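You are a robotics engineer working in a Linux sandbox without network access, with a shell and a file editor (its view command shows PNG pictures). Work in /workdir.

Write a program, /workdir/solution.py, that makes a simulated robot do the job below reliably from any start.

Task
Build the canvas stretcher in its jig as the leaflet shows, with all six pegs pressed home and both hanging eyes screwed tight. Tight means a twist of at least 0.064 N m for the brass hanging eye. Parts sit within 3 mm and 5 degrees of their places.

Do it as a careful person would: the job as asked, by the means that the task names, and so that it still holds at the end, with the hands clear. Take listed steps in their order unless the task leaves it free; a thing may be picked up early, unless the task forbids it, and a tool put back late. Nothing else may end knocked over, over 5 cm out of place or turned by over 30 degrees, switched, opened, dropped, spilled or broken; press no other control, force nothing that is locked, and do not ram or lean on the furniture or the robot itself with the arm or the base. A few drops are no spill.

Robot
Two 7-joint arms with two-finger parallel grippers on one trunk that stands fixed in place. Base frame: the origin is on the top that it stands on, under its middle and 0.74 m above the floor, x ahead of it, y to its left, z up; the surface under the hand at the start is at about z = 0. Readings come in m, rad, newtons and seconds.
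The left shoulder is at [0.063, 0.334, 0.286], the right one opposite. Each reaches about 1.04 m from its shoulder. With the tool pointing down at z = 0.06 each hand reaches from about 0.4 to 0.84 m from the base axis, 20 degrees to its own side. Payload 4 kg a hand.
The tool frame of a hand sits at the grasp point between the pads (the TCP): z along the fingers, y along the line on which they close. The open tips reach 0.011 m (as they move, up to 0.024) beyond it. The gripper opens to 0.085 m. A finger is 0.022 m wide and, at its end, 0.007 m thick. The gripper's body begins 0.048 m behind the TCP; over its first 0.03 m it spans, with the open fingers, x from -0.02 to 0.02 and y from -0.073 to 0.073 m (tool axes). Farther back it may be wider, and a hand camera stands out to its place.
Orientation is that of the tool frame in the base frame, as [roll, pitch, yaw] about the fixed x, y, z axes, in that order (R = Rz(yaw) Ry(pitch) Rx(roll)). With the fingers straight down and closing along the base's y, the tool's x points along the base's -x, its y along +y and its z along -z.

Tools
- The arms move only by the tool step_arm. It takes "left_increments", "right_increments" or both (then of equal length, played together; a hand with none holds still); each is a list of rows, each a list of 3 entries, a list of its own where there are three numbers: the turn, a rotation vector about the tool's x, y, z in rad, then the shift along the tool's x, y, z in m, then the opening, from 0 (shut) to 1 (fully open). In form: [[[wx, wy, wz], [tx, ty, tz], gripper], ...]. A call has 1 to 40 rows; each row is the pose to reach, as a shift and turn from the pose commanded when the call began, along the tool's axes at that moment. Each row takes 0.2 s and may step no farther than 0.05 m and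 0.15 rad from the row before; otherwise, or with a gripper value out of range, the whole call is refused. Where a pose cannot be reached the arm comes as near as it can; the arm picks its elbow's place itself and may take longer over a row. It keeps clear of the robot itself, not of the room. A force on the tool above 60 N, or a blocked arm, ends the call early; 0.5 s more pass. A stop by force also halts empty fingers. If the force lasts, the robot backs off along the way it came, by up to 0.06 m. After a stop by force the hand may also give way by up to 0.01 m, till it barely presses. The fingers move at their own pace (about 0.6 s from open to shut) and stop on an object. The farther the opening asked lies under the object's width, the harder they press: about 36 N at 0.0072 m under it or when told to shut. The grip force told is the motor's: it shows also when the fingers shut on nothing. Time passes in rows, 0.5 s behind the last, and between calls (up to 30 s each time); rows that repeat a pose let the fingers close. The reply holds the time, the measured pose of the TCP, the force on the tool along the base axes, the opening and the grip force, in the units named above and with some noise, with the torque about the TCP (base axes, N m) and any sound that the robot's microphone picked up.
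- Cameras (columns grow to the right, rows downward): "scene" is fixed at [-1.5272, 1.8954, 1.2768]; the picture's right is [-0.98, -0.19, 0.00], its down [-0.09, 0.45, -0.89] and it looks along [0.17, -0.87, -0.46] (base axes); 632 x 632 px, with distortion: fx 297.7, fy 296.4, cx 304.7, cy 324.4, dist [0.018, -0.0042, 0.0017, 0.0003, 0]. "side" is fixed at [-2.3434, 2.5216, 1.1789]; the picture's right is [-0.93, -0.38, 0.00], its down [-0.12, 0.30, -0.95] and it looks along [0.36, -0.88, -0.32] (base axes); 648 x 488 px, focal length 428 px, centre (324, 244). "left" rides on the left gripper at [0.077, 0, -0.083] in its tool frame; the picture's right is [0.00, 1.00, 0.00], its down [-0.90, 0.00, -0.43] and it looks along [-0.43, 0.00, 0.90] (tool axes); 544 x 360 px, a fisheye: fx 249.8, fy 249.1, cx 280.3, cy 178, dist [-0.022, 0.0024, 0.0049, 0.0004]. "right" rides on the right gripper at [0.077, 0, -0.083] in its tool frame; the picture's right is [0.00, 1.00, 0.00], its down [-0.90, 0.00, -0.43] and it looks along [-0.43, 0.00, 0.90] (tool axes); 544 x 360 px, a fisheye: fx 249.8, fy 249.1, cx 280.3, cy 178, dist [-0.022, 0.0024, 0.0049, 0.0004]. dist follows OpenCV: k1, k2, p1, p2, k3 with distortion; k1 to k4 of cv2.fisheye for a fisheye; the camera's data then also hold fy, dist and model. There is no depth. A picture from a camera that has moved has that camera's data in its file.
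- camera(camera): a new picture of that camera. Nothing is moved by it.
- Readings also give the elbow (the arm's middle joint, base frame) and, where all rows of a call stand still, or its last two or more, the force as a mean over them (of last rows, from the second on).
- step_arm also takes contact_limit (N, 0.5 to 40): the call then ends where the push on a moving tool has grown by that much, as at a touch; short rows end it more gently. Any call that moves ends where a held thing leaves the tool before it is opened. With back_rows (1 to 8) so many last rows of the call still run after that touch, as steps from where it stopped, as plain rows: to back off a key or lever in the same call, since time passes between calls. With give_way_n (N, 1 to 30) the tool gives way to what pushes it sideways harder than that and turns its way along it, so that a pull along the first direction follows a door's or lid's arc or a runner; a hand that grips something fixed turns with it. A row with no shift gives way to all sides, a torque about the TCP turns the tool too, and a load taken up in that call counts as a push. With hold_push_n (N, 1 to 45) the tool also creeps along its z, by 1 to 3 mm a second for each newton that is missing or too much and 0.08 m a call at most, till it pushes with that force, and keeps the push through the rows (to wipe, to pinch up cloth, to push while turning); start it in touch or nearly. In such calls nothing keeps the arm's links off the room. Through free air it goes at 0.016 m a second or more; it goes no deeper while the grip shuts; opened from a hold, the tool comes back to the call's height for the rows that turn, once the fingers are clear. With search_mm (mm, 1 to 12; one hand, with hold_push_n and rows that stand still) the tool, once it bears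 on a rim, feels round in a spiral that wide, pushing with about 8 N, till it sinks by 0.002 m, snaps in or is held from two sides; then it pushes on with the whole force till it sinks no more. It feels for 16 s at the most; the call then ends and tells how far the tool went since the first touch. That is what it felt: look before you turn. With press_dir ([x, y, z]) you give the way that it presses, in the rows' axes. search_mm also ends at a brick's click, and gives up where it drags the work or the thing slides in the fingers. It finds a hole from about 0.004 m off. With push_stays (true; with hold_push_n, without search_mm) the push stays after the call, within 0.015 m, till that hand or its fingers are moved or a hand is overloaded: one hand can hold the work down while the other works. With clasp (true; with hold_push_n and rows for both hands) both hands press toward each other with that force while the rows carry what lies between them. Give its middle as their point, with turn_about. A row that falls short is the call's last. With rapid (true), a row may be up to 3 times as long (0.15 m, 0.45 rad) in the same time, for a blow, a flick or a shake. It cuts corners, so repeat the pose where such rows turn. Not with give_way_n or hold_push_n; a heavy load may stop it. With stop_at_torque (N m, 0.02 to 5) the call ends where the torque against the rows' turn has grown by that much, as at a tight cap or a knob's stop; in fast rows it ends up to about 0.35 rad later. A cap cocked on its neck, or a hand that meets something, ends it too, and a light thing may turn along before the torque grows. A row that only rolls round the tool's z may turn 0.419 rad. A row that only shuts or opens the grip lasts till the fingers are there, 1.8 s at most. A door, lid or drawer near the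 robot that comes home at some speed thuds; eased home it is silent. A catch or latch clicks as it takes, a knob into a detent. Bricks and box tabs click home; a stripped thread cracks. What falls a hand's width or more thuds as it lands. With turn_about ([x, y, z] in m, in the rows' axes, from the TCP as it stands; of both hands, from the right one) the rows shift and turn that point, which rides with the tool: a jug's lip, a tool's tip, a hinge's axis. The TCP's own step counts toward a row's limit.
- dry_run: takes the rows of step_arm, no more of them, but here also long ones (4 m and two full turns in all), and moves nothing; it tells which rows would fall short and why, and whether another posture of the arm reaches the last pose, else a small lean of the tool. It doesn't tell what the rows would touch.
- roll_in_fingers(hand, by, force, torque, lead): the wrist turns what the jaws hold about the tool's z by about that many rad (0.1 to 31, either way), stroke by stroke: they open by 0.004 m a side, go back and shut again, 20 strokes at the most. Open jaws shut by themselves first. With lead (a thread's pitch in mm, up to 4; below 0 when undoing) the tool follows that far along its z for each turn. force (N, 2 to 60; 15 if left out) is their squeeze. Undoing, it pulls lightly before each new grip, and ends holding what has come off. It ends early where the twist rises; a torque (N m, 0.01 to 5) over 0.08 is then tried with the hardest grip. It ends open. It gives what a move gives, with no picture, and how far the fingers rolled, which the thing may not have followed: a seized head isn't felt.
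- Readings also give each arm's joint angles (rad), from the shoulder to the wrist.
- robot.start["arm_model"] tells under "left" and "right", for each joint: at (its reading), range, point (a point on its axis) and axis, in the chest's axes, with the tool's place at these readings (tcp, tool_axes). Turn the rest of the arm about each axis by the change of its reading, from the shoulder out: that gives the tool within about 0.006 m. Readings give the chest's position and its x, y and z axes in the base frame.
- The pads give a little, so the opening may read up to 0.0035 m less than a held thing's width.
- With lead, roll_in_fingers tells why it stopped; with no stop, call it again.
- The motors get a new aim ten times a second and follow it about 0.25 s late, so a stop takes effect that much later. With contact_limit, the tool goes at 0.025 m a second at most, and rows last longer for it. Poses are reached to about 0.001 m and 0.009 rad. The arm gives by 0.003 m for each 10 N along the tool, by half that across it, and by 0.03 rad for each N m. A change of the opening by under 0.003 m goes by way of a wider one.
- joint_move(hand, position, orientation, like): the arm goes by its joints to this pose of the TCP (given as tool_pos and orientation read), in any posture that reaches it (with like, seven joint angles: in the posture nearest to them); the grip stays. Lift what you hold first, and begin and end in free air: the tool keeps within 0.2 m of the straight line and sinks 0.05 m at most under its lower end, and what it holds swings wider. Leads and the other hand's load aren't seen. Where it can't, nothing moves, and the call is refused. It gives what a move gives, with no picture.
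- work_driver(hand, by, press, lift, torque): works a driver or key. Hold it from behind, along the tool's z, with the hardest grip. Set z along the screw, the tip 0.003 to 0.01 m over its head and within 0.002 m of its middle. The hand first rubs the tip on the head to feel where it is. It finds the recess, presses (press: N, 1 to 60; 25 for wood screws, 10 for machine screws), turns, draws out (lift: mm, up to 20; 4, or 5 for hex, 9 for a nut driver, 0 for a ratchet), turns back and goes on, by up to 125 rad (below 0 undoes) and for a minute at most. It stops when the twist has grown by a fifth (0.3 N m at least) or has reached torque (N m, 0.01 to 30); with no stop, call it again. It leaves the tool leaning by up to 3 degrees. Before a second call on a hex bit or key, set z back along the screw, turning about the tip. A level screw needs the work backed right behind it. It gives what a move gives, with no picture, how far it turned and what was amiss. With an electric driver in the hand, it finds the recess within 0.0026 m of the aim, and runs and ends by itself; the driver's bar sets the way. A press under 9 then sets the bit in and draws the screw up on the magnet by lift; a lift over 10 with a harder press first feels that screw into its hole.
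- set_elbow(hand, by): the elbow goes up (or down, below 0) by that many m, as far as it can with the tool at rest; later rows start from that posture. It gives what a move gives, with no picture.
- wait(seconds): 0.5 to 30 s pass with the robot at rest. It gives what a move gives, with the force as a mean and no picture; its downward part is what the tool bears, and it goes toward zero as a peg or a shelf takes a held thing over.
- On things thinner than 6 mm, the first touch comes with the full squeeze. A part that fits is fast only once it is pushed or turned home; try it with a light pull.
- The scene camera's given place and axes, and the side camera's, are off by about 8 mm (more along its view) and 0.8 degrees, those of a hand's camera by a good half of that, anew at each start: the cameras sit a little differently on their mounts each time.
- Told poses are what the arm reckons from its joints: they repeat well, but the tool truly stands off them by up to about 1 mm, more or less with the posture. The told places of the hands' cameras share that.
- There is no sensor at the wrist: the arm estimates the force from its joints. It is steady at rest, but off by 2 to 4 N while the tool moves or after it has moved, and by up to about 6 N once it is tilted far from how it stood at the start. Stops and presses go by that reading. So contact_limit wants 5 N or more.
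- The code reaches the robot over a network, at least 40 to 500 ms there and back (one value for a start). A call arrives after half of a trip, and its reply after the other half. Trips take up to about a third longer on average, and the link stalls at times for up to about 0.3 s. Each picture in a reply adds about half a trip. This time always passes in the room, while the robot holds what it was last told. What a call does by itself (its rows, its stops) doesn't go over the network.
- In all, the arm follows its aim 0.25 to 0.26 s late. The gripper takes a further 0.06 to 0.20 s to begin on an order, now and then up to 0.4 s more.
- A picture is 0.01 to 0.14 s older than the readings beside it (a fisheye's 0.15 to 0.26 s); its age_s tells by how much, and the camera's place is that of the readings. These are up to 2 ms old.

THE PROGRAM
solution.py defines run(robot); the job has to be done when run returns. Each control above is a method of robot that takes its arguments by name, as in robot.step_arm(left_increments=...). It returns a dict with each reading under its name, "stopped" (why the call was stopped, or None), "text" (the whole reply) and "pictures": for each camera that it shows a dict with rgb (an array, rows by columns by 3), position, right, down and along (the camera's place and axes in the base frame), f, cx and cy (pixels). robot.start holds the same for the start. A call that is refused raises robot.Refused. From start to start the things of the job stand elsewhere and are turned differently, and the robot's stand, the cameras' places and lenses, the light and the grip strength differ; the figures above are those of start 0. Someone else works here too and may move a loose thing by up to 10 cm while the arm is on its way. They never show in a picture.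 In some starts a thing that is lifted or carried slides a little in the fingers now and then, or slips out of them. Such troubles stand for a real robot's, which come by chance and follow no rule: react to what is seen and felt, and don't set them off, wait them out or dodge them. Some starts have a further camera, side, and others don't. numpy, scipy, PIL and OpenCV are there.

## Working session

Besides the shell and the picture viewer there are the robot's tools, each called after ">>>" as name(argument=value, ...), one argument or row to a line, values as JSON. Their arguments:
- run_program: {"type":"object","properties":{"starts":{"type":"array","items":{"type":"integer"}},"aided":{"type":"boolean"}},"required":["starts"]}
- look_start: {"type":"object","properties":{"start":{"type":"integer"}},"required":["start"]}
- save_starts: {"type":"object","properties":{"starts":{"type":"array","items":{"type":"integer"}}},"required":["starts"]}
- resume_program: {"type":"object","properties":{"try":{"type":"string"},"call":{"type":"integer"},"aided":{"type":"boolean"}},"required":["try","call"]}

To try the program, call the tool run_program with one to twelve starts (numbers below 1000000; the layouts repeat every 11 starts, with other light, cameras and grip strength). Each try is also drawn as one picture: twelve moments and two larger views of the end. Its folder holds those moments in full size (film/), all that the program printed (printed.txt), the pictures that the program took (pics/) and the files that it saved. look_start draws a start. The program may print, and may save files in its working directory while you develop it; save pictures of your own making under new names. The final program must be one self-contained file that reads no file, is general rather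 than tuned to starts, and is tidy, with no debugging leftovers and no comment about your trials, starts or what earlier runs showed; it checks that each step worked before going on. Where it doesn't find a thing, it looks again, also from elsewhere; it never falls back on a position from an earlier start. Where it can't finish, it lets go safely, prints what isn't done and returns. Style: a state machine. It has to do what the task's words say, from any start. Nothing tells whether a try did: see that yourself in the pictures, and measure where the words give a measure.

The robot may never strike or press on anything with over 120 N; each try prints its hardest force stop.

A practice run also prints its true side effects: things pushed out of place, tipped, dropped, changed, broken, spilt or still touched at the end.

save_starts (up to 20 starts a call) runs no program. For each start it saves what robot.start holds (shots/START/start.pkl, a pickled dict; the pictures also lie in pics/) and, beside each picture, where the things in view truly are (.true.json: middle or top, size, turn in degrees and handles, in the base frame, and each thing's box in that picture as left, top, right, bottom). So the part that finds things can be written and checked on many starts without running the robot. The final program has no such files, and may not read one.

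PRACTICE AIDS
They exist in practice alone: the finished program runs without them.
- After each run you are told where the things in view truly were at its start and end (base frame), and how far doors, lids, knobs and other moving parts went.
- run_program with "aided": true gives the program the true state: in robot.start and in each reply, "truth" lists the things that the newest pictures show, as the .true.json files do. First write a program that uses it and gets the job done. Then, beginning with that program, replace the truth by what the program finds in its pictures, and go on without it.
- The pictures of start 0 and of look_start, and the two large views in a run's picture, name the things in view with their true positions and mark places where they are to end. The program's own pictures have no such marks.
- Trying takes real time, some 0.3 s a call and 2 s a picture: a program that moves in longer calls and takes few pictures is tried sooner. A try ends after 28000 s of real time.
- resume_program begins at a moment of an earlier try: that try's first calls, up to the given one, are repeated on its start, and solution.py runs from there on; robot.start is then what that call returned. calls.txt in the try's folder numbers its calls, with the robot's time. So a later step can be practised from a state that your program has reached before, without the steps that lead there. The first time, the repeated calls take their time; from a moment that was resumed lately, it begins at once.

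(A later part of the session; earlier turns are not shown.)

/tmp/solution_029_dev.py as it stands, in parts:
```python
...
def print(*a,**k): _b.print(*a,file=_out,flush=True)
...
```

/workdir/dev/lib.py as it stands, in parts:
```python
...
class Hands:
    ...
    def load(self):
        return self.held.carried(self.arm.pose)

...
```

```bash
cd /workdir && cat dev/s8_hands.py dev/s6_scene.py
```

```text
# ------------------------------------------------------------------------------------- looking and carrying

# Views that cover the bench: x and y of the spot looked at, then yaw and slant in degrees.
SURVEY = {"left": [(0.33, -0.06, 0, 20), (0.45, 0.25, -20, 15), (0.40, 0.36, -80, 25), (0.24, 0.28, -120, 10),
                   (0.24, 0.10, -60, -15), (0.30, 0.22, 30, 0)],
          "right": [(0.45, -0.48, 0, 25), (0.58, -0.45, 0, 10), (0.52, -0.28, 20, 15), (0.33, -0.10, 70, 20),
                    (0.20, -0.30, 120, 15), (0.17, -0.48, 60, -15), (0.32, -0.45, -40, -5)]}
# Further views, into the corners where a dropped part may end up.
CORNERS = {"left": [(0.62, 0.40, 30, 30), (0.62, 0.28, -30, 30), (0.50, 0, 0, 25), (0.10, -0.17, -150, 30)],
           "right": [(0.12, -0.55, -150, 30), (0.62, -0.55, -150, 10), (0.62, -0.55, -60, 30), (0.12, 0, 0, 10)]}
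PARKING = {"left": (0.25, 0.55, 0.2), "right": (0.25, -0.62, 0.2)}
CLEAR_HEIGHT = 0.11     # above this, the hand is clear of all that lies on the bench


def views_about(target, reach, yaws, slant):
    """Tool poses that look at the target about these ways, and the cost of straying from them."""
    options = grid(yaws, np.arange(-40, 41, 20) * DEG, np.array([0, -15, 15, -30]) * DEG)
    poses = np.array([viewpoint(target, reach, yaw + aside, slant + steeper) for yaw, aside, steeper in options])
    return poses, np.abs(options[:, 1:]) @ [1.5, 2]


def close_views(part, boxes, earlier):
    """Tool poses for a close look at the part, and their costs: it must be in plain sight, and seen
    from another side than in the earlier views."""
    poses = np.array([viewpoint(part.centre, 0.19, yaw, slant)
                      for yaw, slant in grid(FULL_TURN, np.array([-25, -10, 10, 25, 35]) * DEG)])
    eyes, tops = (poses @ MOUNT)[:, :3, 3], part.balls[::4, :3] + 0.002 * Z
    costs = np.array([4 * np.any([box.hides(eye, tops) for box in boxes], 0).mean() for eye in eyes])
    for view in earlier:
        costs += [5 * max(0, 50 * DEG - angle(eye - part.centre, view.eye - part.centre)) for eye in eyes]
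    return poses, costs


class Hands:
    """Both arms at the bench: one works while the other is parked."""

    def __init__(self, robot, scene):
        readings = dict(robot.start)
        self.scene = scene
        self.arm, self.other = (Arm(robot, name, readings) for name in ("left", "right"))
        self.held = None        # what the working hand holds, in the tool's axes

    def nearest(self, point):
        return sorted((self.arm, self.other), key=lambda arm: np.linalg.norm(arm.chain.foot - point))

    def use(self, arm):
        if arm is not self.arm:
            self.park()
            self.arm, self.other = self.other, self.arm

    def park(self):
        self.reach(np.array([level(*PARKING[self.arm.name], yaw) @ DOWN for yaw in FULL_TURN]))

    def planner(self):
        return Planner(self.arm, self.other, self.scene.boxes(), self.arm.gap, self.held and load_of(self.held))

    def reach(self, poses, costs=0.0, ends=None):
        """Travels to the cheapest of the tool poses from which the arm can go straight on to its end
        pose. Returns its index."""
        planner = self.planner()
        for _ in range(3):
            postures, efforts = planner.postures(poses, ends, count=6)
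            if not np.isfinite(efforts).any():
                break
            best = np.argmin(efforts + costs)
            with contextlib.suppress(NoWay):
                self.arm.travel(planner, postures[best], poses[best])
                return best
        raise NoWay(f"the {self.arm.name} arm cannot get there")

    def hover(self, arms, gap, goals, costs=0.0):
        """Brings the first of the arms that can, with this opening, above the cheapest of the goals.
        Returns its index."""
        for arm in arms:
            self.use(arm)
            arm.set_gap(gap)
            with contextlib.suppress(NoWay):
                return self.reach(raised(goals, 0.04), costs, goals)
        raise NoWay("no hand gets there")

    def view_of(self, arm, reply):
        other = self.other if arm is self.arm else self.arm
        return View(reply["pictures"][arm.name], arm, np.r_[arm.chain.column, other.chain.body(other.posture)])

    def snap(self):
        self.arm.call("wait", seconds=0.5)
        return self.view_of(self.arm, self.arm.call("camera", camera=self.arm.name))

    def look(self, poses, costs):
        self.reach(poses, costs)
        return self.snap()

    def survey(self, views, spots):
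        """Adds the working hand's views of these spots; the first ones also calibrate its camera."""
        arm = self.arm
        arm.set_gap(FULL_GAP)
        for x, y, yaw, slant in spots:
            if views and self.scene.leaflet is None:
                self.scene.note_leaflet(views)
            with contextlib.suppress(NoWay):
                views.append(self.look(*views_about(np.array([x, y, 0]), 0.3, [yaw * DEG], slant * DEG)))
        if not arm.camera_fix.any():
            fix = calibrate([view for view in views if view.arm is arm], arm.camera_fix)
            if fix is None:
                raise Surprise(f"the {arm.name} camera shows too little to be calibrated")
            arm.camera_fix = fix

    def carry(self, width, seat):
        """Takes the held thing above its seat, or above a free spot. Returns the tool pose that sets it down."""
        hovers, costs, ends = carry_goals(self.scene, self.planner(), self.held, width, seat, self.arm.pose[:3, 3])
        return ends[self.reach(hovers, costs, ends)]

    def bring(self, width, seat):
        """Carries the held thing above its seat, anew if it has turned in the fingers. Returns the view from there."""
        for _ in range(3):
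            axis = self.held.pose[:3, 2]
            self.carry(width, seat)
            view = self.regard()
            if angle(axis, self.held.pose[:3, 2]) < 8 * DEG:
                break
        self.scene.follow([view], self.load.boxes)
        return view

    def grips(self, width):
        return abs(self.arm.gap - width) < 0.004

    @property
    def load(self):
        return self.held.carried(self.arm.pose)

    def regard(self, pivots=(0, -20, 20)):
        """A view in which it has been seen how the held thing now sits in the fingers. A small part
        may have turned between the pads by about one of the pivots, in degrees."""
        kind, view = self.held.kind, self.snap()
        if not self.grips(kind.width):
            raise Trouble(f"the {kind.name} has slipped in the fingers")
        if kind in SHANK:
            grip = inverse(self.held.pose) @ frame(apply(self.held.pose, kind.hold * Z))
            stiffness = springs((2.5, 2.5, 2.5), (12, 10, 12) if kind is EYE else (1.5, 2.5, 1.5), grip)
            fits = [fit_part([view], kind, self.load.pose @ grip @ turn(pivot * DEG * Y) @ inverse(grip), stiffness)
                    for pivot in pivots]
            fits[0].quality += 0.03 if kind is EYE else 0.2
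            fit = fit_part([view], kind, best_of(fits, -1).pose, stiffness)
        else:
            stiffness = springs((8, 1.5, 1.5), (0.5, 4, 1), inverse(self.held.pose))
            shade = "warm" if kind is LONG_BAR else "bright"
            fits = [fit_thing([view], kind, self.load.pose @ frame(slide * X), stiffness, 0.2, shade)
                    for slide in (0, -0.009, 0.009)]
            fits[0].quality += 0.05
            fit = best_of(fits, -1)
        if fit.quality > 0.45:
            self.held = fit.carried(inverse(self.arm.pose))
        return view

    def let_go(self, gap):
        """Opens the jaws and rises. Returns the thing as it was left."""
        thing, self.held = self.load, None
        self.arm.set_gap(gap)
        if thing.kind in ON_SIDE.values():
            self.arm.go(self.arm.aim @ frame(-0.035 * Z), step=0.005)
        self.arm.rise(HOVER)
        return thing

    def straight_down(self):
        """The tool's pose as it is, but with the finger tips at the bench."""
        return raised(self.arm.aim, tip_reach(0) - self.arm.aim[2, 3])

    def get_clear(self):
        height = self.arm.aim[2, 3]
        if height < 2 * CLEAR_HEIGHT:
            self.arm.rise(max(CLEAR_HEIGHT - height, 0.02))


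# ------------------------------------------------------------------------------------- the scene

LEAFLET_LEAN, LEAFLET_SIDES = 30.5 * DEG, (-0.214, 0.214)
SHANK = {PEG: 0.016, EYE: 0.013}        # how deep a part's tip is in its hole at the end
SET_IN = {PEG: 0.008, EYE: 0.008}       # how deep it goes in without force

SURE = 0.62                             # the quality from which a fitted small part is believed

# The places of the parts in the jig's axes, in the leaflet's order.
SEATS = ([Thing(LONG_BAR, level(x, 0, PLATE_TOP, np.pi / 2)) for x in (-SPAN_X, SPAN_X)]
         + [Thing(SHORT_BAR, level(0, y, PLATE_TOP)) for y in (SPAN_Y, -SPAN_Y)]
         + [Thing(BRACE, level(0, 0, PLATE_TOP))]
         + [Thing(PEG, level(x, y, FRAME_TOP - SHANK[PEG])) for y in (SPAN_Y, 0, -SPAN_Y) for x in (-SPAN_X, SPAN_X)]
         + [Thing(EYE, level(0, y, FRAME_TOP - SHANK[EYE])) for y in (SPAN_Y, -SPAN_Y)])
BAR_SEATS, HOLES = SEATS[:5], SEATS[5:]


def seats_above(bar_seat):
    return SEATS[2:] if bar_seat.kind is LONG_BAR else HOLES


def apart(part, other):
    return np.linalg.norm(part.centre - other.centre) > 0.014


class Scene:
    """What is known of the bench: the room, the jig with what sits in it, and the loose things."""

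    def __init__(self):
        self.leaflet = self.jig = self.board = None
        self.loose = []
        self.hints = []         # what may be a small part, but did not show well
        self.filled = {}        # seat -> the thing in it, in the jig's axes
        self.done = set()       # seats whose bar lies home, whose peg is pressed or whose eye is tight

    def place(self, seat):
        return seat.carried(self.jig.pose)

    def free_seats(self, kind):
        return [seat for seat in SEATS if seat.kind is kind and seat not in self.filled]

    def loose_ones(self, kind):
        return [thing for thing in self.loose if thing.kind in (kind, ON_SIDE.get(kind))]

    def room(self):
        """The leaning leaflet, the shelf above it and the wall behind it."""
        if self.leaflet is None:
            return []
        front = self.leaflet[0, 3]
        return [slab(self.leaflet @ turn(LEAFLET_LEAN * Y), (0, 0.2), LEAFLET_SIDES, (0, 0.31)),
                slab(np.eye(4), (front - 0.055, 1), (-2, 2), (0.63, 1)),
                slab(np.eye(4), (front + 0.2, 1), (-2, 2), (0, 1))]

    def leaflet_cover(self):
        """The part of the bench that the leaflet takes up or hides."""
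        return [slab(self.leaflet, (0, 0.3), LEAFLET_SIDES, (0, 0.3))]

    def boxes(self, *without):
        """Everything that is in the way, but for these things or seats."""
        things = [thing for thing in (self.jig, self.board, *self.loose) if thing and thing not in without]
        things += [thing.carried(self.jig.pose) for seat, thing in self.filled.items() if seat not in without]
        return self.room() + [box for thing in things for box in thing.boxes]

    def fill(self, seat, thing):
        self.filled[seat] = thing.carried(inverse(self.jig.pose))

    def empty(self, seat):
        self.filled.pop(seat, None)
        self.done.discard(seat)

    def forget(self, thing):
        self.loose = [other for other in self.loose if other is not thing]
        self.hints = [other for other in self.hints if other is not thing]

    def solids(self):
        """The boxes of all but the small parts."""
        return self.boxes(*HOLES, *(thing for thing in self.loose if thing.kind in SHANK))

    def gap_under(self, part):
        """How far the small part is above the bench, or whatever else is under it."""
        balls, floors = part.balls, 0
        for box in self.solids():
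            over = box.distance(balls[:, :3] * [1, 1, 0] + (box.top - 0.001) * Z) < 0
            floors = np.maximum(floors, box.top * (over & (balls[:, 2] > box.top - 0.003)))
        return (balls[:, 2] - balls[:, 3] - floors).min()

    def in_board(self, thing):
        return self.board and thing.kind in SHANK and self.board.boxes[0].distance(thing.pose[:3, 3]) < -0.003

    def on_jig(self, thing):
        return self.jig.boxes[0].distance(thing.centre * [1, 1, 0] + PLATE_TOP / 2 * Z) < 0

    def may_be_loose(self, part):
        """Whether a fitted small part is neither sunk into a solid nor one that sits in the frame."""
        head = part.balls[part.kind.balls[:, 2] > SHANK[PEG], :3]
        sunk = np.any([box.distance(head) < 0 for box in self.solids()], 0).mean() > 0.3
        seated = [self.place(seat) for seat in self.filled if seat.kind is part.kind]
        return not sunk and all(apart(part, other) for other in seated)

    def settled(self, views, part):
        """The small part fitted again at the height at which it rests on what is under it."""
        gap, upright = self.gap_under(part), inverse(part.pose) @ frame(part.centre)
        if not -0.002 < gap < 0.0045:
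            return part
        stiffness = springs((5, 5, 0.05), (0.1, 0.1, 5), upright)
        fit = fit_part(views, part.kind, raised(part.pose, -gap), stiffness, self.boxes())
        return Thing(part.kind, fit.pose, part.quality)

    def seen_again(self, view, thing, listed):
        """The loose thing as a view from just above shows it, or as it was known if that view is poor."""
        boxes, upright = self.boxes(listed), inverse(thing.pose) @ frame(thing.centre)
        if thing.kind in SHANK and not view.shows(thing.centre[None], boxes)[0]:
            return thing
        if thing.kind in SHANK:
            seen = fit_part([view], thing.kind, thing.pose, springs((2.5, 2.5, 0.4), (0.1, 0.1, 6), upright), boxes)
        else:
            stiffness = springs((8, 8, 1), (0.3, 0.3, 3), upright)
            seen = fit_thing([view], thing.kind, thing.pose, stiffness, 0.2, boxes=boxes)
        if np.linalg.norm(seen.centre - thing.centre) > 0.008 or seen.quality < 0.45:
            raise Surprise(f"the {thing.kind.name} is no longer where it was")
        return seen if seen.quality > 0.72 else thing

    def bar_in(self, views, seat):
        """The bar that the views show lying home in the seat, or None."""
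        place, stiffness = self.place(seat), NUDGED if seat in self.done else LYING
        covers = [box for upper in seats_above(seat) if upper in self.filled for box in self.place(upper).boxes]
        bar = fit_thing(views, seat.kind, place.pose, stiffness, 0.25, reach=0.004, boxes=covers)
        off = np.abs(bar.boxes[0].corners() - place.boxes[0].corners()).max()
        return bar if bar.quality > 0.55 and off < 0.0045 else None

    def part_in(self, views, hole, most_proud=0.013):
        """The peg or eye that the views show standing in the hole, at most so far above its home; or None."""
        place, boxes = self.place(hole), self.boxes(hole)
        yaws, upright = [0] if hole.kind is PEG else range(0, 180, 30), springs((5, 5, 10), (3, 3, 60))
        starts = [place.pose @ level(0, 0, 0.002, yaw * DEG) for yaw in yaws]
        part = best_of([fit_part(views, hole.kind, start, upright, boxes) for start in starts], 0.5)
        if part is None:
            return None
        *aside, proud = apply(inverse(place.pose), apply(part.pose, SHANK[hole.kind] * Z)) - SHANK[hole.kind] * Z
        return part if np.hypot(*aside) < 0.005 and -0.005 < proud < most_proud and part.pose[2, 2] > 0.95 else None

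    def note_leaflet(self, views):
        leaflet = find_leaflet(views)
        if leaflet is not None:
            self.leaflet = leaflet

    def read(self, views):
        """Finds everything anew in the views of a survey."""
        self.note_leaflet(views)
        if self.leaflet is None:
            raise Surprise("the leaflet is not to be seen")
        jig = find_jig(views, self.jig, [] if self.jig is None else self.boxes(self.jig, *self.loose))
        if jig is None:
            raise Surprise("the jig is not to be seen")
        self.jig, self.loose, self.hints = jig, [], []
        self.board = find_peg_board(views, self.leaflet_cover())
        self.read_seats(views)
        self.read_bars(views)
        for kind in (PEG, EYE):
            needed = len(self.free_seats(kind))
            for rank, part in enumerate(self.loose_parts(views, kind) if needed else ()):
                (self.loose if part.quality > (SURE if rank < needed else 0.85) else self.hints).append(part)

    def read_seats(self, views):
        for seat in BAR_SEATS[::-1]:
            if self.bar_in(views, seat):
                self.filled[seat] = seat
                self.done.add(seat)
            elif not any(upper in self.done for upper in seats_above(seat)):
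                self.empty(seat)
        for hole in HOLES if all(seat in self.filled for seat in BAR_SEATS) else ():
            part = self.part_in(views, hole)
            if part:
                self.fill(hole, part)
            elif hole not in self.done:
                self.empty(hole)

    def read_bars(self, views):
        """Finds the loose bars on the bench. Any that are still missing may have fallen: they may lean
        on an edge, lie across the frame, or lie on their side."""
        seated = [self.place(seat) for seat in BAR_SEATS if seat in self.filled]
        covered = self.leaflet_cover() + [thing.boxes[0] for thing in (self.board, *seated) if thing]
        pitched, wide = np.outer((0, -12, 12), Y), [(LYING, 0.016), (FREE, 0.006)]
        searches = [(False, 0.013, [0 * Y], [(LYING, 0.006)]), (False, 0.02, [0 * Y], wide)]
        searches += [(False, height, pitched, wide) for height in (0.044, 0.032)]
        searches += [(True, height, [0 * Z, 180 * Z], wide) for height in (0.018, 0.033, 0.046)]
        for on_side, *search in searches:
            missing = [ON_SIDE[kind] if on_side else kind for kind in ON_SIDE
                       if len(self.free_seats(kind)) > sum(bar.quality > 0.85 for bar in self.loose_ones(kind))]
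            bars = distinct(seated + self.loose + find_bars(views, covered, missing, *search))
            self.loose = [bar for bar in bars if bar not in seated]

    def loose_parts(self, views, kind):
        """What looks like a part of this kind and sits in no hole, the best fitted first."""
        boxes, parts = self.boxes(*self.loose_ones(kind)), []
        for spot in part_spots(views, kind, self.leaflet_cover(), 12):
            part = find_part(views, kind, spot, boxes)
            if part and part.quality > 0.35 and self.may_be_loose(part) and all(apart(part, other) for other in parts):
                parts.append(part)
        return sorted(parts, key=lambda part: -part.quality)

    def follow(self, views, covers=()):
        """Takes up small shifts of the jig and the peg board that the views show."""
        for thing in filter(None, (self.jig, self.board)):
            boxes = self.boxes(thing) + list(covers)
            outline = apply(thing.pose, thing.kind.outline[:, :3])
            near = [view.shows(outline, boxes) & (unit(view.eye - outline)[:, 2] > 0.5) for view in views]
            if np.any(near, 0).mean() > 0.2:
                fit = fit_thing(views, thing.kind, thing.pose, NUDGED, 0.1, boxes=boxes)
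                if fit.quality < 0.45:
                    raise Surprise(f"the {thing.kind.name} is no longer where it was")
                thing.pose = level(*fit.pose[:2, 3], 0, heading(fit.pose[:3, 0]))

    def hole_in(self, view, hole, covers=()):
        """Where this very view shows the mouth of the hole; if it shows too little of the bar, the jig tells."""
        seat = min(BAR_SEATS[2:], key=lambda seat: distance(seat.pose, hole.pose))
        bar = fit_thing([view], seat.kind, self.place(seat).pose, springs((3, 3, 1), (0.2, 0.2, 1)), 0.12,
                        reach=0.005, boxes=self.boxes(self.jig, *BAR_SEATS) + list(covers))
        jig_pose = bar.pose @ inverse(seat.pose) if bar.quality > 0.5 else self.jig.pose
        return apply(jig_pose, [*hole.pose[:2, 3], FRAME_TOP])
```

```bash
cd /workdir && grep -n "roll_in" runs/029_start78/calls.txt | cut -c1-220 | tail -50; cat dev/probe.py
```

```text
634:634 1108.5 s roll_in_fingers
635:635 1117.3 s roll_in_fingers
639:639 1134.3 s roll_in_fingers
643:643 1151.1 s roll_in_fingers
647:647 1167.9 s roll_in_fingers
651:651 1184.8 s roll_in_fingers
656:656 1200.8 s roll_in_fingers
657:657 1206.3 s roll_in_fingers
658:658 1211.8 s roll_in_fingers
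659:659 1224.2 s roll_in_fingers
710:710 1315.0 s roll_in_fingers
714:714 1331.7 s roll_in_fingers
718:718 1348.3 s roll_in_fingers
723:723 1366.0 s roll_in_fingers
727:727 1383.0 s roll_in_fingers
731:731 1398.6 s roll_in_fingers
732:732 1404.1 s roll_in_fingers
733:733 1421.0 s roll_in_fingers
734:734 1426.5 s roll_in_fingers
735:735 1432.0 s roll_in_fingers
736:736 1448.8 s roll_in_fingers
737:737 1454.3 s roll_in_fingers
738:738 1471.2 s roll_in_fingers
739:739 1476.7 s roll_in_fingers
740:740 1493.6 s roll_in_fingers
741:741 1499.1 s roll_in_fingers
742:742 1516.0 s roll_in_fingers
743:743 1521.5 s roll_in_fingers
744:744 1538.3 s roll_in_fingers
745:745 1544.1 s roll_in_fingers
746:746 1561.0 s roll_in_fingers
747:747 1573.2 s roll_in_fingers
# ---- development instrumentation (not part of the final program)
_NAMES={'long bar on its side':'long stretcher bar','short bar on its side':'short stretcher bar','brace on its side':'narrow cross brace','peg':'wooden peg','eye':'brass hanging eye','long bar':'long stretcher bar','short bar':'short stretcher bar','brace':'narrow cross brace','jig':'stretcher jig','peg board':'peg board'}
_T=[]; _JOB=[]
def _d(t):
    if t is None: return 'None'
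    c=t.centre; s='%s q%.2f %s yaw%.1f tilt%.1f'%(t.kind.name,t.quality,(c*1e3).round(1),np.degrees(heading(t.pose[:3,0])),np.degrees(angle(t.pose[:3,2],Z)))
    U=[u for u in _T if u['name']==_NAMES[t.kind.name] and 'yaw' in u]
    if U:
        u=min(U,key=lambda u:np.linalg.norm(c-u['centre'])); s+=' | err %s true yaw %d tilt %d'%(((c-u['centre'])*1e3).round(1),u['yaw'],u['tilt'])
    return s
def _wrap(owner,name,after=None,before=None):
    f=owner[name] if isinstance(owner,dict) else getattr(owner,name)
    def g(*a,**k):
        if before: before(*a,**k)
        r=f(*a,**k)
        if after: after(r,*a,**k)
        return r
    g.__name__=name
    if isinstance(owner,dict): owner[name]=g
    else: setattr(owner,name,g)
def _state(name):
    def b(self):
        _JOB[:]=[self]; print('==',name,'t',self.hands.arm.readings['time_s'],'call',self.hands.arm.robot._n,self.hands.arm.name,'seat',SEATS.index(self.seat) if self.seat else None)
    _wrap(Job,name,before=b)
for _n in 'survey drag examine plan pick right_eye lay_bar check_bar insert press screw set_down recover inspect finish give_up'.split(): _state(_n)
_loud=[False]
def _fit(r,*a,**k):
    if _loud[0]: print('    fit',_d(r),'moved',((r.centre-Thing(r.kind,a[2]).centre)*1e3).round(1))
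_wrap(globals(),'fit_thing',_fit); _wrap(globals(),'fit_part',_fit)
def _noisy(owner,name):
    f=getattr(owner,name)
    def g(*a,**k):
        old=_loud[0]; _loud[0]=not _quiet[0]
        if _loud[0]: print('   ',name)
        try: return f(*a,**k)
        finally: _loud[0]=old
    setattr(owner,name,g)
_quiet=[False]
for _o,_n in ((Scene,'follow'),(Scene,'hole_in'),(Scene,'seen_again'),(Scene,'bar_in'),(Scene,'part_in'),(Hands,'regard')): _noisy(_o,_n)
_read=Scene.read
def _read2(self,views):
    _quiet[0]=True
    try: _read(self,views)
    finally: _quiet[0]=False
    _T[:]=[u for T in _ALL[-len(views):] for u in T]
    for t in [self.jig,self.board]+self.loose+self.hints: print('    seen',_d(t))
    print('    filled',[SEATS.index(s) for s in self.filled],'done',[SEATS.index(s) for s in self.done])
Scene.read=_read2
_ALL=[]
_wrap(Job,'examine',lambda r,self: print('    examined',_d(self.thing)))
def _g(r,self):
    g=self.grasp; hp=apply(g.held.pose,g.thing.kind.hold*Z)
    print('    grasp cost %.1f lean %d gap %d width %d pad %.1f,%.1f seat %s'%(g.cost,np.degrees(angle(g.pose[:3,2],-Z)),g.gap*1e3,g.width*1e3,hp[0]*1e3,(tip_reach(g.width)-hp[2])*1e3,g.seat and SEATS.index(g.seat)))
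_wrap(Job,'plan',_g)
_wrap(Arm,"touch_down",lambda r,self,goal,*a,**k: print('    touch_down ends %.1f above, off %s'%(r*1e3,((self.pose-goal)[:2,3]*1e3).round(1))))
_wrap(Job,'note',before=lambda self,t: (_TROUBLES.append('%d:%s'%(self.hands.arm.robot._n,str(t)[:50])),print('!! TROUBLE',t)))
_TROUBLES=[]
import pickle as _pk, os as _os
_KINDS={k.name:k for k in (LONG_BAR,SHORT_BAR,BRACE,PEG,EYE,JIG,PEG_BOARD,*ON_SIDE.values())}
_STATES={}
def _dump(job):
    sc=job.scene; t=lambda th: th and (th.kind.name,th.pose.copy(),th.quality)
    _STATES[job.hands.arm.robot._n]=dict(leaflet=sc.leaflet,jig=t(sc.jig),board=t(sc.board),loose=[t(x) for x in sc.loose],hints=[t(x) for x in sc.hints],
        filled={SEATS.index(s):None if th is s else t(th) for s,th in sc.filled.items()},done=[SEATS.index(s) for s in sc.done],outdated=job.outdated,
        fix={a.name:(a.camera_fix,a.cast,a.opening,a.aim) for a in (job.hands.arm,job.hands.other)},active=job.hands.arm.name,turned=[job.turned[h] for h in HOLES],start=_START[0])
    _pk.dump(_STATES,open('states.pkl','wb'))
def _restore(job,d):
    sc=job.scene; t=lambda x: x and Thing(_KINDS[x[0]],x[1],x[2]); h=job.hands
    sc.leaflet=d['leaflet']; sc.jig=t(d['jig']); sc.board=t(d['board']); sc.loose=[t(x) for x in d['loose']]; sc.hints=[t(x) for x in d['hints']]
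    sc.filled={SEATS[i]:t(x) or SEATS[i] for i,x in d['filled'].items()}; sc.done={SEATS[i] for i in d['done']}; job.outdated=d['outdated']
    if h.arm.name!=d['active']: h.arm,h.other=h.other,h.arm
    for a in (h.arm,h.other):
        a.camera_fix,a.cast,o,aim=d['fix'][a.name]
        if o is not None: a.opening,a.aim=o,aim
    job.turned=dict(zip(HOLES,d['turned'])); job.first_views=[]
_wrap(Job,'choose',before=_dump)
_START=[None]
def run(robot):
    d=None
    if 'RESUME' in globals():
        d=_pk.load(open('/workdir/runs/%s/states.pkl'%RESUME[0],'rb'))[RESUME[1]]
        robot.start={**d['start'],**{a:b for a,b in robot.start.items() if a!='pictures'}}; robot._log[0]=('start',{},dict(robot.start)); robot._n=RESUME[1]
    _START[0]={**robot.start,'pictures':{a:b for a,b in robot.start['pictures'].items() if a in('left','right')}}
    job=Job(robot)
    if d:
        _restore(job,d); first=[job.survey]
        def once():
            del job.survey; return job.choose
        job.survey=once
        if 'experiment' in globals(): return experiment(job)
    job.run()
```

```bash
cd /workdir && cat > /tmp/q1.py <<'E'
import pickle, numpy as np, sys
L=pickle.load(open('/workdir/runs/029_start78/log.pkl','rb'))
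print(type(L),len(L))
for i in range(700,750):
    try: name,args,rep=L[i]
    except Exception as e: print(e); break
    if name=='roll_in_fingers':
        h=args['hand']
        print(i,{k:(round(v,2) if isinstance(v,float) else v) for k,v in args.items()},'t',rep['time_s'],'q7',rep[h+'_joint angles'][6],'gap',rep[h+'_finger_gap'],'z',rep[h+'_tool_pos'][2],'yaw',rep[h+'_orientation'][2])
        print('     ',rep['text'][:260].replace('\n',' | '))
E
dev/py /tmp/q1.py; cat dev/py | head
```

```text
<class 'list'> 778
710 {'hand': 'right', 'by': 3.14, 'lead': 1.65, 'torque': 0.08} t 1315.0 q7 -2.822 gap 0.0127 z 0.0709 yaw 2.869
      time_s: 1315.0 | left_tool_pos: [0.2501, 0.5502, 0.2003] | left_orientation: [-3.14, -0.002, 3.138] | left_ft_force: [0.6, 0.4, -2.0] | left_mean force: [0.35, 0.4, -2.14] | left_moment: [-0.07, -0.14, 0.12] | left_finger_gap: 0.0852 | left_grip_force: 0.1 | left_joint angles
714 {'hand': 'right', 'by': 3.14, 'lead': 1.65, 'torque': 0.08} t 1331.7 q7 -2.88 gap 0.0127 z 0.0701 yaw 2.866
      time_s: 1331.7 | left_tool_pos: [0.2501, 0.5502, 0.2003] | left_orientation: [-3.14, -0.002, 3.138] | left_ft_force: [1.1, 0.1, -2.9] | left_mean force: [0.98, 0.03, -2.89] | left_moment: [0.0, -0.04, 0.05] | left_finger_gap: 0.0852 | left_grip_force: 0.1 | left_joint angles:
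718 {'hand': 'right', 'by': 3.14, 'lead': 1.65, 'torque': 0.08} t 1348.3 q7 -2.892 gap 0.0127 z 0.0692 yaw 2.868
      time_s: 1348.3 | left_tool_pos: [0.2501, 0.5502, 0.2003] | left_orientation: [-3.14, -0.002, 3.138] | left_ft_force: [0.1, -0.9, -2.7] | left_mean force: [0.23, -0.62, -2.59] | left_moment: [0.17, -0.17, 0.06] | left_finger_gap: 0.0852 | left_grip_force: 0.1 | left_joint angl
723 {'hand': 'right', 'by': 3.14, 'lead': 1.65, 'torque': 0.08} t 1366.0 q7 -2.892 gap 0.0127 z 0.0685 yaw 2.871
      time_s: 1366.0 | left_tool_pos: [0.2501, 0.5502, 0.2003] | left_orientation: [-3.14, -0.002, 3.138] | left_ft_force: [-0.1, -0.7, -2.5] | left_mean force: [-0.05, -0.77, -2.44] | left_moment: [0.15, -0.14, 0.01] | left_finger_gap: 0.0852 | left_grip_force: 0.1 | left_joint an
727 {'hand': 'right', 'by': 3.14, 'lead': 1.65, 'torque': 0.08} t 1383.0 q7 -2.882 gap 0.0127 z 0.0678 yaw 2.877
      time_s: 1383.0 | left_tool_pos: [0.2501, 0.5502, 0.2003] | left_orientation: [-3.14, -0.002, 3.138] | left_ft_force: [0.0, -0.6, -3.2] | left_mean force: [0.1, -0.57, -3.09] | left_moment: [0.11, -0.12, -0.07] | left_finger_gap: 0.0852 | left_grip_force: 0.0 | left_joint angl
731 {'hand': 'right', 'by': np.float64(2.16), 'lead': 1.65, 'torque': 0.08} t 1398.6 q7 -2.107 gap 0.0127 z 0.0672 yaw -2.428
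      time_s: 1398.6 | left_tool_pos: [0.2501, 0.5502, 0.2003] | left_orientation: [-3.14, -0.002, 3.138] | left_ft_force: [-0.7, 0.2, -3.2] | left_mean force: [-0.57, 0.03, -3.17] | left_moment: [-0.02, -0.21, 0.0] | left_finger_gap: 0.0852 | left_grip_force: 0.1 | left_joint angl
732 {'hand': 'right', 'by': 0.5, 'lead': 1.65, 'torque': 0.12, 'force': 30} t 1404.1 q7 -2.496 gap 0.0127 z 0.067 yaw -2.93
      time_s: 1404.1 | left_tool_pos: [0.2501, 0.5502, 0.2003] | left_orientation: [-3.14, -0.002, 3.138] | left_ft_force: [-0.3, 0.0, -3.1] | left_mean force: [-0.29, 0.08, -3.27] | left_moment: [0.03, -0.15, 0.03] | left_finger_gap: 0.0852 | left_grip_force: 0.1 | left_joint angl
733 {'hand': 'right', 'by': 0.5, 'lead': 1.65, 'torque': 0.12, 'force': 30} t 1421.0 q7 -2.049 gap 0.0324 z 0.0669 yaw -2.358
      time_s: 1421.0 | left_tool_pos: [0.2501, 0.5502, 0.2003] | left_orientation: [-3.14, -0.002, 3.138] | left_ft_force: [-0.5, 0.1, -3.3] | left_mean force: [-0.42, 0.12, -3.42] | left_moment: [0.01, -0.17, 0.05] | left_finger_gap: 0.0852 | left_grip_force: 0.0 | left_joint angl
734 {'hand': 'right', 'by': 0.5, 'lead': 1.65, 'torque': 0.12, 'force': 30} t 1426.5 q7 -2.44 gap 0.03 z 0.067 yaw -2.855
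      time_s: 1426.5 | left_tool_pos: [0.2501, 0.5502, 0.2003] | left_orientation: [-3.14, -0.002, 3.138] | left_ft_force: [-0.1, -0.2, -3.6] | left_mean force: [-0.11, -0.03, -3.63] | left_moment: [0.09, -0.11, 0.06] | left_finger_gap: 0.0852 | left_grip_force: 0.0 | left_joint an
735 {'hand': 'right', 'by': 0.5, 'lead': 1.65, 'torque': 0.12, 'force': 30} t 1432.0 q7 -2.831 gap 0.0127 z 0.0668 yaw 2.929
      time_s: 1432.0 | left_tool_pos: [0.2501, 0.5502, 0.2003] | left_orientation: [-3.14, -0.002, 3.138] | left_ft_force: [0.5, -0.4, -3.6] | left_mean force: [0.52, -0.36, -3.71] | left_moment: [0.1, 0.0, 0.09] | left_finger_gap: 0.0852 | left_grip_force: 0.1 | left_joint angles:
736 {'hand': 'right', 'by': 0.5, 'lead': 1.65, 'torque': 0.12, 'force': 30} t 1448.8 q7 -2.457 gap 0.0328 z 0.0669 yaw -2.894
      time_s: 1448.8 | left_tool_pos: [0.2501, 0.5502, 0.2003] | left_orientation: [-3.14, -0.002, 3.138] | left_ft_force: [0.0, -0.9, -3.6] | left_mean force: [0.06, -0.77, -3.49] | left_moment: [0.13, -0.03, 0.06] | left_finger_gap: 0.0852 | left_grip_force: 0.0 | left_joint angl
737 {'hand': 'right', 'by': 0.5, 'lead': 1.65, 'torque': 0.12, 'force': 30} t 1454.3 q7 -2.859 gap 0.0127 z 0.0667 yaw 2.89
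      time_s: 1454.3 | left_tool_pos: [0.2501, 0.5502, 0.2003] | left_orientation: [-3.14, -0.002, 3.138] | left_ft_force: [0.0, -0.7, -3.4] | left_mean force: [0.04, -0.73, -3.44] | left_moment: [0.09, -0.04, 0.05] | left_finger_gap: 0.0852 | left_grip_force: 0.1 | left_joint angl
738 {'hand': 'right', 'by': 0.5, 'lead': 1.65, 'torque': 0.12, 'force': 30} t 1471.2 q7 -2.487 gap 0.0328 z 0.0667 yaw -2.934
      time_s: 1471.2 | left_tool_pos: [0.2501, 0.5502, 0.2003] | left_orientation: [-3.14, -0.002, 3.138] | left_ft_force: [-0.3, -1.1, -3.0] | left_mean force: [-0.38, -1.24, -3.14] | left_moment: [0.14, -0.13, 0.09] | left_finger_gap: 0.0852 | left_grip_force: 0.0 | left_joint an
739 {'hand': 'right', 'by': 0.5, 'lead': 1.65, 'torque': 0.12, 'force': 30} t 1476.7 q7 -2.889 gap 0.0127 z 0.0665 yaw 2.852
      time_s: 1476.7 | left_tool_pos: [0.2501, 0.5502, 0.2003] | left_orientation: [-3.14, -0.002, 3.138] | left_ft_force: [-0.3, -0.8, -2.9] | left_mean force: [-0.25, -0.78, -3.04] | left_moment: [0.1, -0.13, 0.04] | left_finger_gap: 0.0852 | left_grip_force: 0.1 | left_joint ang
740 {'hand': 'right', 'by': 0.5, 'lead': 1.65, 'torque': 0.12, 'force': 30} t 1493.6 q7 -2.515 gap 0.0328 z 0.0669 yaw -2.965
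      time_s: 1493.6 | left_tool_pos: [0.2501, 0.5502, 0.2003] | left_orientation: [-3.14, -0.002, 3.138] | left_ft_force: [0.1, -0.8, -2.9] | left_mean force: [0.07, -0.89, -2.77] | left_moment: [0.11, -0.08, 0.01] | left_finger_gap: 0.0852 | left_grip_force: 0.1 | left_joint angl
741 {'hand': 'right', 'by': 0.5, 'lead': 1.65, 'torque': 0.12, 'force': 30} t 1499.1 q7 -2.916 gap 0.0127 z 0.0667 yaw 2.82
      time_s: 1499.1 | left_tool_pos: [0.2501, 0.5502, 0.2003] | left_orientation: [-3.14, -0.002, 3.138] | left_ft_force: [0.3, -1.0, -3.0] | left_mean force: [0.19, -0.97, -2.97] | left_moment: [0.16, -0.06, 0.0] | left_finger_gap: 0.0852 | left_grip_force: 0.0 | left_joint angle
742 {'hand': 'right', 'by': 0.5, 'lead': 1.65, 'torque': 0.12, 'force': 30} t 1516.0 q7 -2.456 gap 0.0328 z 0.0673 yaw -2.899
      time_s: 1516.0 | left_tool_pos: [0.2501, 0.5502, 0.2003] | left_orientation: [-3.14, -0.002, 3.138] | left_ft_force: [0.7, -1.4, -2.6] | left_mean force: [0.65, -1.45, -2.32] | left_moment: [0.28, 0.02, 0.06] | left_finger_gap: 0.0852 | left_grip_force: 0.1 | left_joint angle
743 {'hand': 'right', 'by': 0.5, 'lead': 1.65, 'torque': 0.12, 'force': 30} t 1521.5 q7 -2.85 gap 0.0127 z 0.0671 yaw 2.892
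      time_s: 1521.5 | left_tool_pos: [0.2501, 0.5502, 0.2003] | left_orientation: [-3.14, -0.002, 3.138] | left_ft_force: [1.1, -1.5, -2.7] | left_mean force: [0.99, -1.5, -2.69] | left_moment: [0.23, 0.1, 0.06] | left_finger_gap: 0.0852 | left_grip_force: 0.1 | left_joint angles:
744 {'hand': 'right', 'by': 0.5, 'lead': 1.65, 'torque': 0.12, 'force': 30} t 1538.3 q7 -2.491 gap 0.0328 z 0.067 yaw -2.934
      time_s: 1538.3 | left_tool_pos: [0.2501, 0.5502, 0.2003] | left_orientation: [-3.14, -0.002, 3.138] | left_ft_force: [2.0, -0.6, -3.8] | left_mean force: [1.98, -0.55, -3.72] | left_moment: [0.12, 0.25, 0.09] | left_finger_gap: 0.0852 | left_grip_force: 0.0 | left_joint angle
745 {'hand': 'right', 'by': 0.5, 'lead': 1.65, 'torque': 0.12, 'force': 30} t 1544.1 q7 -2.887 gap 0.0127 z 0.0666 yaw 2.852
      time_s: 1544.1 | left_tool_pos: [0.2501, 0.5502, 0.2003] | left_orientation: [-3.14, -0.002, 3.138] | left_ft_force: [1.7, -1.2, -2.9] | left_mean force: [1.75, -1.09, -2.83] | left_moment: [0.18, 0.21, 0.1] | left_finger_gap: 0.0852 | left_grip_force: 0.2 | left_joint angles
746 {'hand': 'right', 'by': 0.5, 'lead': 1.65, 'torque': 0.12, 'force': 30} t 1561.0 q7 -2.513 gap 0.0328 z 0.0672 yaw -2.97
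      time_s: 1561.0 | left_tool_pos: [0.2501, 0.5502, 0.2003] | left_orientation: [-3.14, -0.002, 3.138] | left_ft_force: [1.0, -0.8, -3.0] | left_mean force: [0.95, -0.73, -3.15] | left_moment: [0.14, 0.12, 0.08] | left_finger_gap: 0.0852 | left_grip_force: 0.1 | left_joint angle
747 {'hand': 'right', 'by': 0.5, 'lead': 1.65, 'torque': 0.12, 'force': 30} t 1573.2 q7 -2.962 gap 0.0127 z 0.0667 yaw 2.759
      time_s: 1573.2 | left_tool_pos: [0.2501, 0.5502, 0.2003] | left_orientation: [-3.14, -0.002, 3.138] | left_ft_force: [0.5, -0.7, -3.4] | left_mean force: [0.59, -0.55, -3.39] | left_moment: [0.12, 0.08, 0.05] | left_finger_gap: 0.0852 | left_grip_force: 0.0 | left_joint angle
#!/bin/bash
export OMP_NUM_THREADS=1 OPENBLAS_NUM_THREADS=1; rm -f /tmp/m.png; PYTHONPATH=/workdir/dev:$PYTHONPATH exec python3 "$@"
```

```bash
cd /workdir && cat > /tmp/q1.py <<'E'
import pickle, numpy as np, sys, glob
def tail(t): 
    return ' | '.join(l for l in t.split('\n') if not l.startswith(('left_','right_','time_s','chest')))
L=pickle.load(open('/workdir/runs/029_start78/log.pkl','rb'))
for i in list(range(654,661))+list(range(727,750)):
    name,args,rep=L[i]
    if name=='roll_in_fingers':
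        h=args['hand']
        print(i,round(float(args['by']),2),'q7',rep[h+'_joint angles'][6],'gap',rep[h+'_finger_gap'],'m',rep[h+'_moment'][2], tail(rep['text']))
print(L[0][2]['arm_model']['right']['range'])
E
dev/py /tmp/q1.py
```

```text
656 1.64 q7 0.274 gap 0.0127 m -0.07 fingers rolled: 1.641 | strokes: 2
657 0.5 q7 -0.122 gap 0.0127 m -0.24 fingers rolled: 0.506 | strokes: 1
658 0.5 q7 -0.517 gap 0.0127 m -0.14 fingers rolled: 0.506 | strokes: 1
659 0.5 q7 -0.867 gap 0.0127 m -0.08 fingers rolled: 0.192 | strokes: 2 | stopped: the twist at the wrist rose to the torque asked for
727 3.14 q7 -2.882 gap 0.0127 m -0.14 fingers rolled: 3.142 | strokes: 2
731 2.16 q7 -2.107 gap 0.0127 m -0.05 fingers rolled: 2.164 | strokes: 2
732 0.5 q7 -2.496 gap 0.0127 m -0.09 fingers rolled: 0.506 | strokes: 1
733 0.5 q7 -2.049 gap 0.0324 m 0.06 fingers rolled: 0.489 | strokes: 1
734 0.5 q7 -2.44 gap 0.03 m -0.07 fingers rolled: 0.506 | strokes: 1
735 0.5 q7 -2.831 gap 0.0127 m 0.04 fingers rolled: 0.506 | strokes: 1
736 0.5 q7 -2.457 gap 0.0328 m -0.16 fingers rolled: 0.506 | strokes: 1
737 0.5 q7 -2.859 gap 0.0127 m -0.15 fingers rolled: 0.506 | strokes: 1
738 0.5 q7 -2.487 gap 0.0328 m -0.12 fingers rolled: 0.506 | strokes: 1
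739 0.5 q7 -2.889 gap 0.0127 m -0.04 fingers rolled: 0.506 | strokes: 1
740 0.5 q7 -2.515 gap 0.0328 m -0.19 fingers rolled: 0.506 | strokes: 1
741 0.5 q7 -2.916 gap 0.0127 m -0.12 fingers rolled: 0.506 | strokes: 1
742 0.5 q7 -2.456 gap 0.0328 m -0.24 fingers rolled: 0.506 | strokes: 1
743 0.5 q7 -2.85 gap 0.0127 m -0.1 fingers rolled: 0.506 | strokes: 1
744 0.5 q7 -2.491 gap 0.0328 m -0.07 fingers rolled: 0.506 | strokes: 1
745 0.5 q7 -2.887 gap 0.0127 m -0.04 fingers rolled: 0.506 | strokes: 1
746 0.5 q7 -2.513 gap 0.0328 m -0.04 fingers rolled: 0.506 | strokes: 1
747 0.5 q7 -2.962 gap 0.0127 m -0.07 fingers rolled: 0.192 | strokes: 2 | stopped: the twist at the wrist rose to the torque asked for
[[-3.05433, 3.05433], [-2.19911, 2.19911], [-3.05433, 3.05433], [0.03491, 2.53073], [-3.05433, 3.05433], [-2.04204, 2.04204], [-3.05433, 3.05433]]
```

```bash
cd /workdir && cat > /tmp/q2.py <<'E'
import pickle, numpy as np, sys, glob, os
for d in sorted(glob.glob('/workdir/runs/02[689]_start*')):
    if not os.path.exists(d+'/log.pkl'): continue
    L=pickle.load(open(d+'/log.pkl','rb'))
    out=[]
    for i,(name,args,rep) in enumerate(L):
        if name=='roll_in_fingers':
            h=args['hand']; j=i-1
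            while h+'_joint angles' not in L[j][2]: j-=1
            q0=L[j][2][h+'_joint angles'][6]; q1=rep[h+'_joint angles'][6]; dt=rep['time_s']-L[j][2]['time_s']
            slow = dt>(11 if args['by']>1 else 8) and 'rose' not in rep['text']
            if slow or (q0-args['by']<-2.9): out.append('%s by%.1f q%.2f>%.2f dt%.0f g%.0f'%('SLOW' if slow else 'ok',args['by'],q0,q1,dt,1e3*rep[h+'_finger_gap']))
    print(os.path.basename(d),'; '.join(out))
E
dev/py /tmp/q2.py
```

```text
026_start53 SLOW by3.1 q2.44>-0.36 dt16 g13; SLOW by0.5 q-0.14>-0.15 dt18 g13; SLOW by3.1 q1.33>-1.35 dt16 g13
026_start54 
026_start55 
026_start56 ok by3.1 q-0.44>2.28 dt10 g13; ok by3.1 q-0.45>2.28 dt10 g13; ok by3.1 q-0.45>2.29 dt10 g13; ok by3.1 q-0.45>2.27 dt9 g13; ok by3.1 q-0.45>2.27 dt9 g13
026_start57 SLOW by3.1 q2.24>-0.40 dt16 g13
026_start58 
026_start59 ok by3.1 q-0.12>-2.67 dt10 g13; ok by3.1 q-0.31>-2.72 dt9 g13; ok by3.1 q-0.38>-2.73 dt10 g13; ok by3.1 q-0.41>-2.73 dt10 g13; ok by3.1 q-0.41>-2.72 dt9 g13
026_start60 
026_start61 
026_start62 
026_start63 
028_start64 
028_start65 
028_start66 SLOW by0.5 q-0.24>-0.24 dt18 g13; SLOW by0.5 q-0.75>-0.76 dt12 g13
028_start67 ok by3.1 q-0.03>-2.57 dt10 g13; ok by3.1 q-0.22>-2.62 dt9 g13; ok by3.1 q-0.30>-2.65 dt10 g13; ok by3.1 q-0.33>-2.64 dt9 g13; ok by3.1 q-0.32>-2.63 dt10 g13
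028_start68 ok by3.1 q0.17>-2.37 dt10 g13; ok by3.1 q-0.04>-2.43 dt10 g13; ok by3.1 q-0.13>-2.46 dt9 g13; ok by3.1 q-0.17>-2.46 dt10 g13; ok by3.1 q-0.17>-2.46 dt9 g13
028_start69 
028_start70 
028_start71 
028_start72 
028_start73 SLOW by3.1 q2.54>0.07 dt16 g13
028_start74 
028_start75 SLOW by0.5 q0.12>0.12 dt12 g13
029_start76 SLOW by3.1 q0.80>-1.69 dt16 g13; SLOW by0.5 q-1.31>-1.32 dt19 g13; SLOW by0.5 q-1.32>-1.31 dt18 g13
029_start77 
029_start78 SLOW by3.1 q-0.22>-2.82 dt16 g13; ok by3.1 q-0.43>-2.88 dt9 g13; ok by3.1 q-0.53>-2.89 dt9 g13; ok by3.1 q-0.55>-2.89 dt9 g13; ok by3.1 q-0.54>-2.88 dt9 g13; SLOW by0.5 q-2.50>-2.05 dt17 g32; ok by0.5 q-2.44>-2.83 dt6 g13; SLOW by0.5 q-2.83>-2.46 dt17 g33; ok by0.5 q-2.46>-2.86 dt6 g13; SLOW by0.5 q-2.86>-2.49 dt17 g33; ok by0.5 q-2.49>-2.89 dt6 g13; SLOW by0.5 q-2.89>-2.52 dt17 g33; ok by0.5 q-2.52>-2.92 dt6 g13; SLOW by0.5 q-2.92>-2.46 dt17 g33; ok by0.5 q-2.46>-2.85 dt6 g13; SLOW by0.5 q-2.85>-2.49 dt17 g33; ok by0.5 q-2.49>-2.89 dt6 g13; SLOW by0.5 q-2.89>-2.51 dt17 g33; ok by0.5 q-2.51>-2.96 dt12 g13
029_start79 ok by3.1 q0.20>-2.31 dt9 g13; ok by3.1 q0.18>-2.32 dt9 g13; ok by3.1 q0.17>-2.31 dt9 g13
029_start80 
029_start81 
029_start82 SLOW by3.1 q2.59>-0.25 dt16 g13
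029_start83 ok by3.1 q-0.34>-2.91 dt10 g13; ok by3.1 q-0.39>-2.94 dt10 g13; ok by3.1 q-0.41>-2.93 dt10 g13; ok by3.1 q-0.41>-2.93 dt9 g13; ok by3.1 q-0.41>-2.92 dt9 g13; ok by0.5 q-2.52>-2.86 dt13 g13
029_start84 
029_start85 SLOW by3.1 q1.66>-0.56 dt16 g13
029_start86 
029_start87 SLOW by0.5 q0.31>0.30 dt18 g13
```

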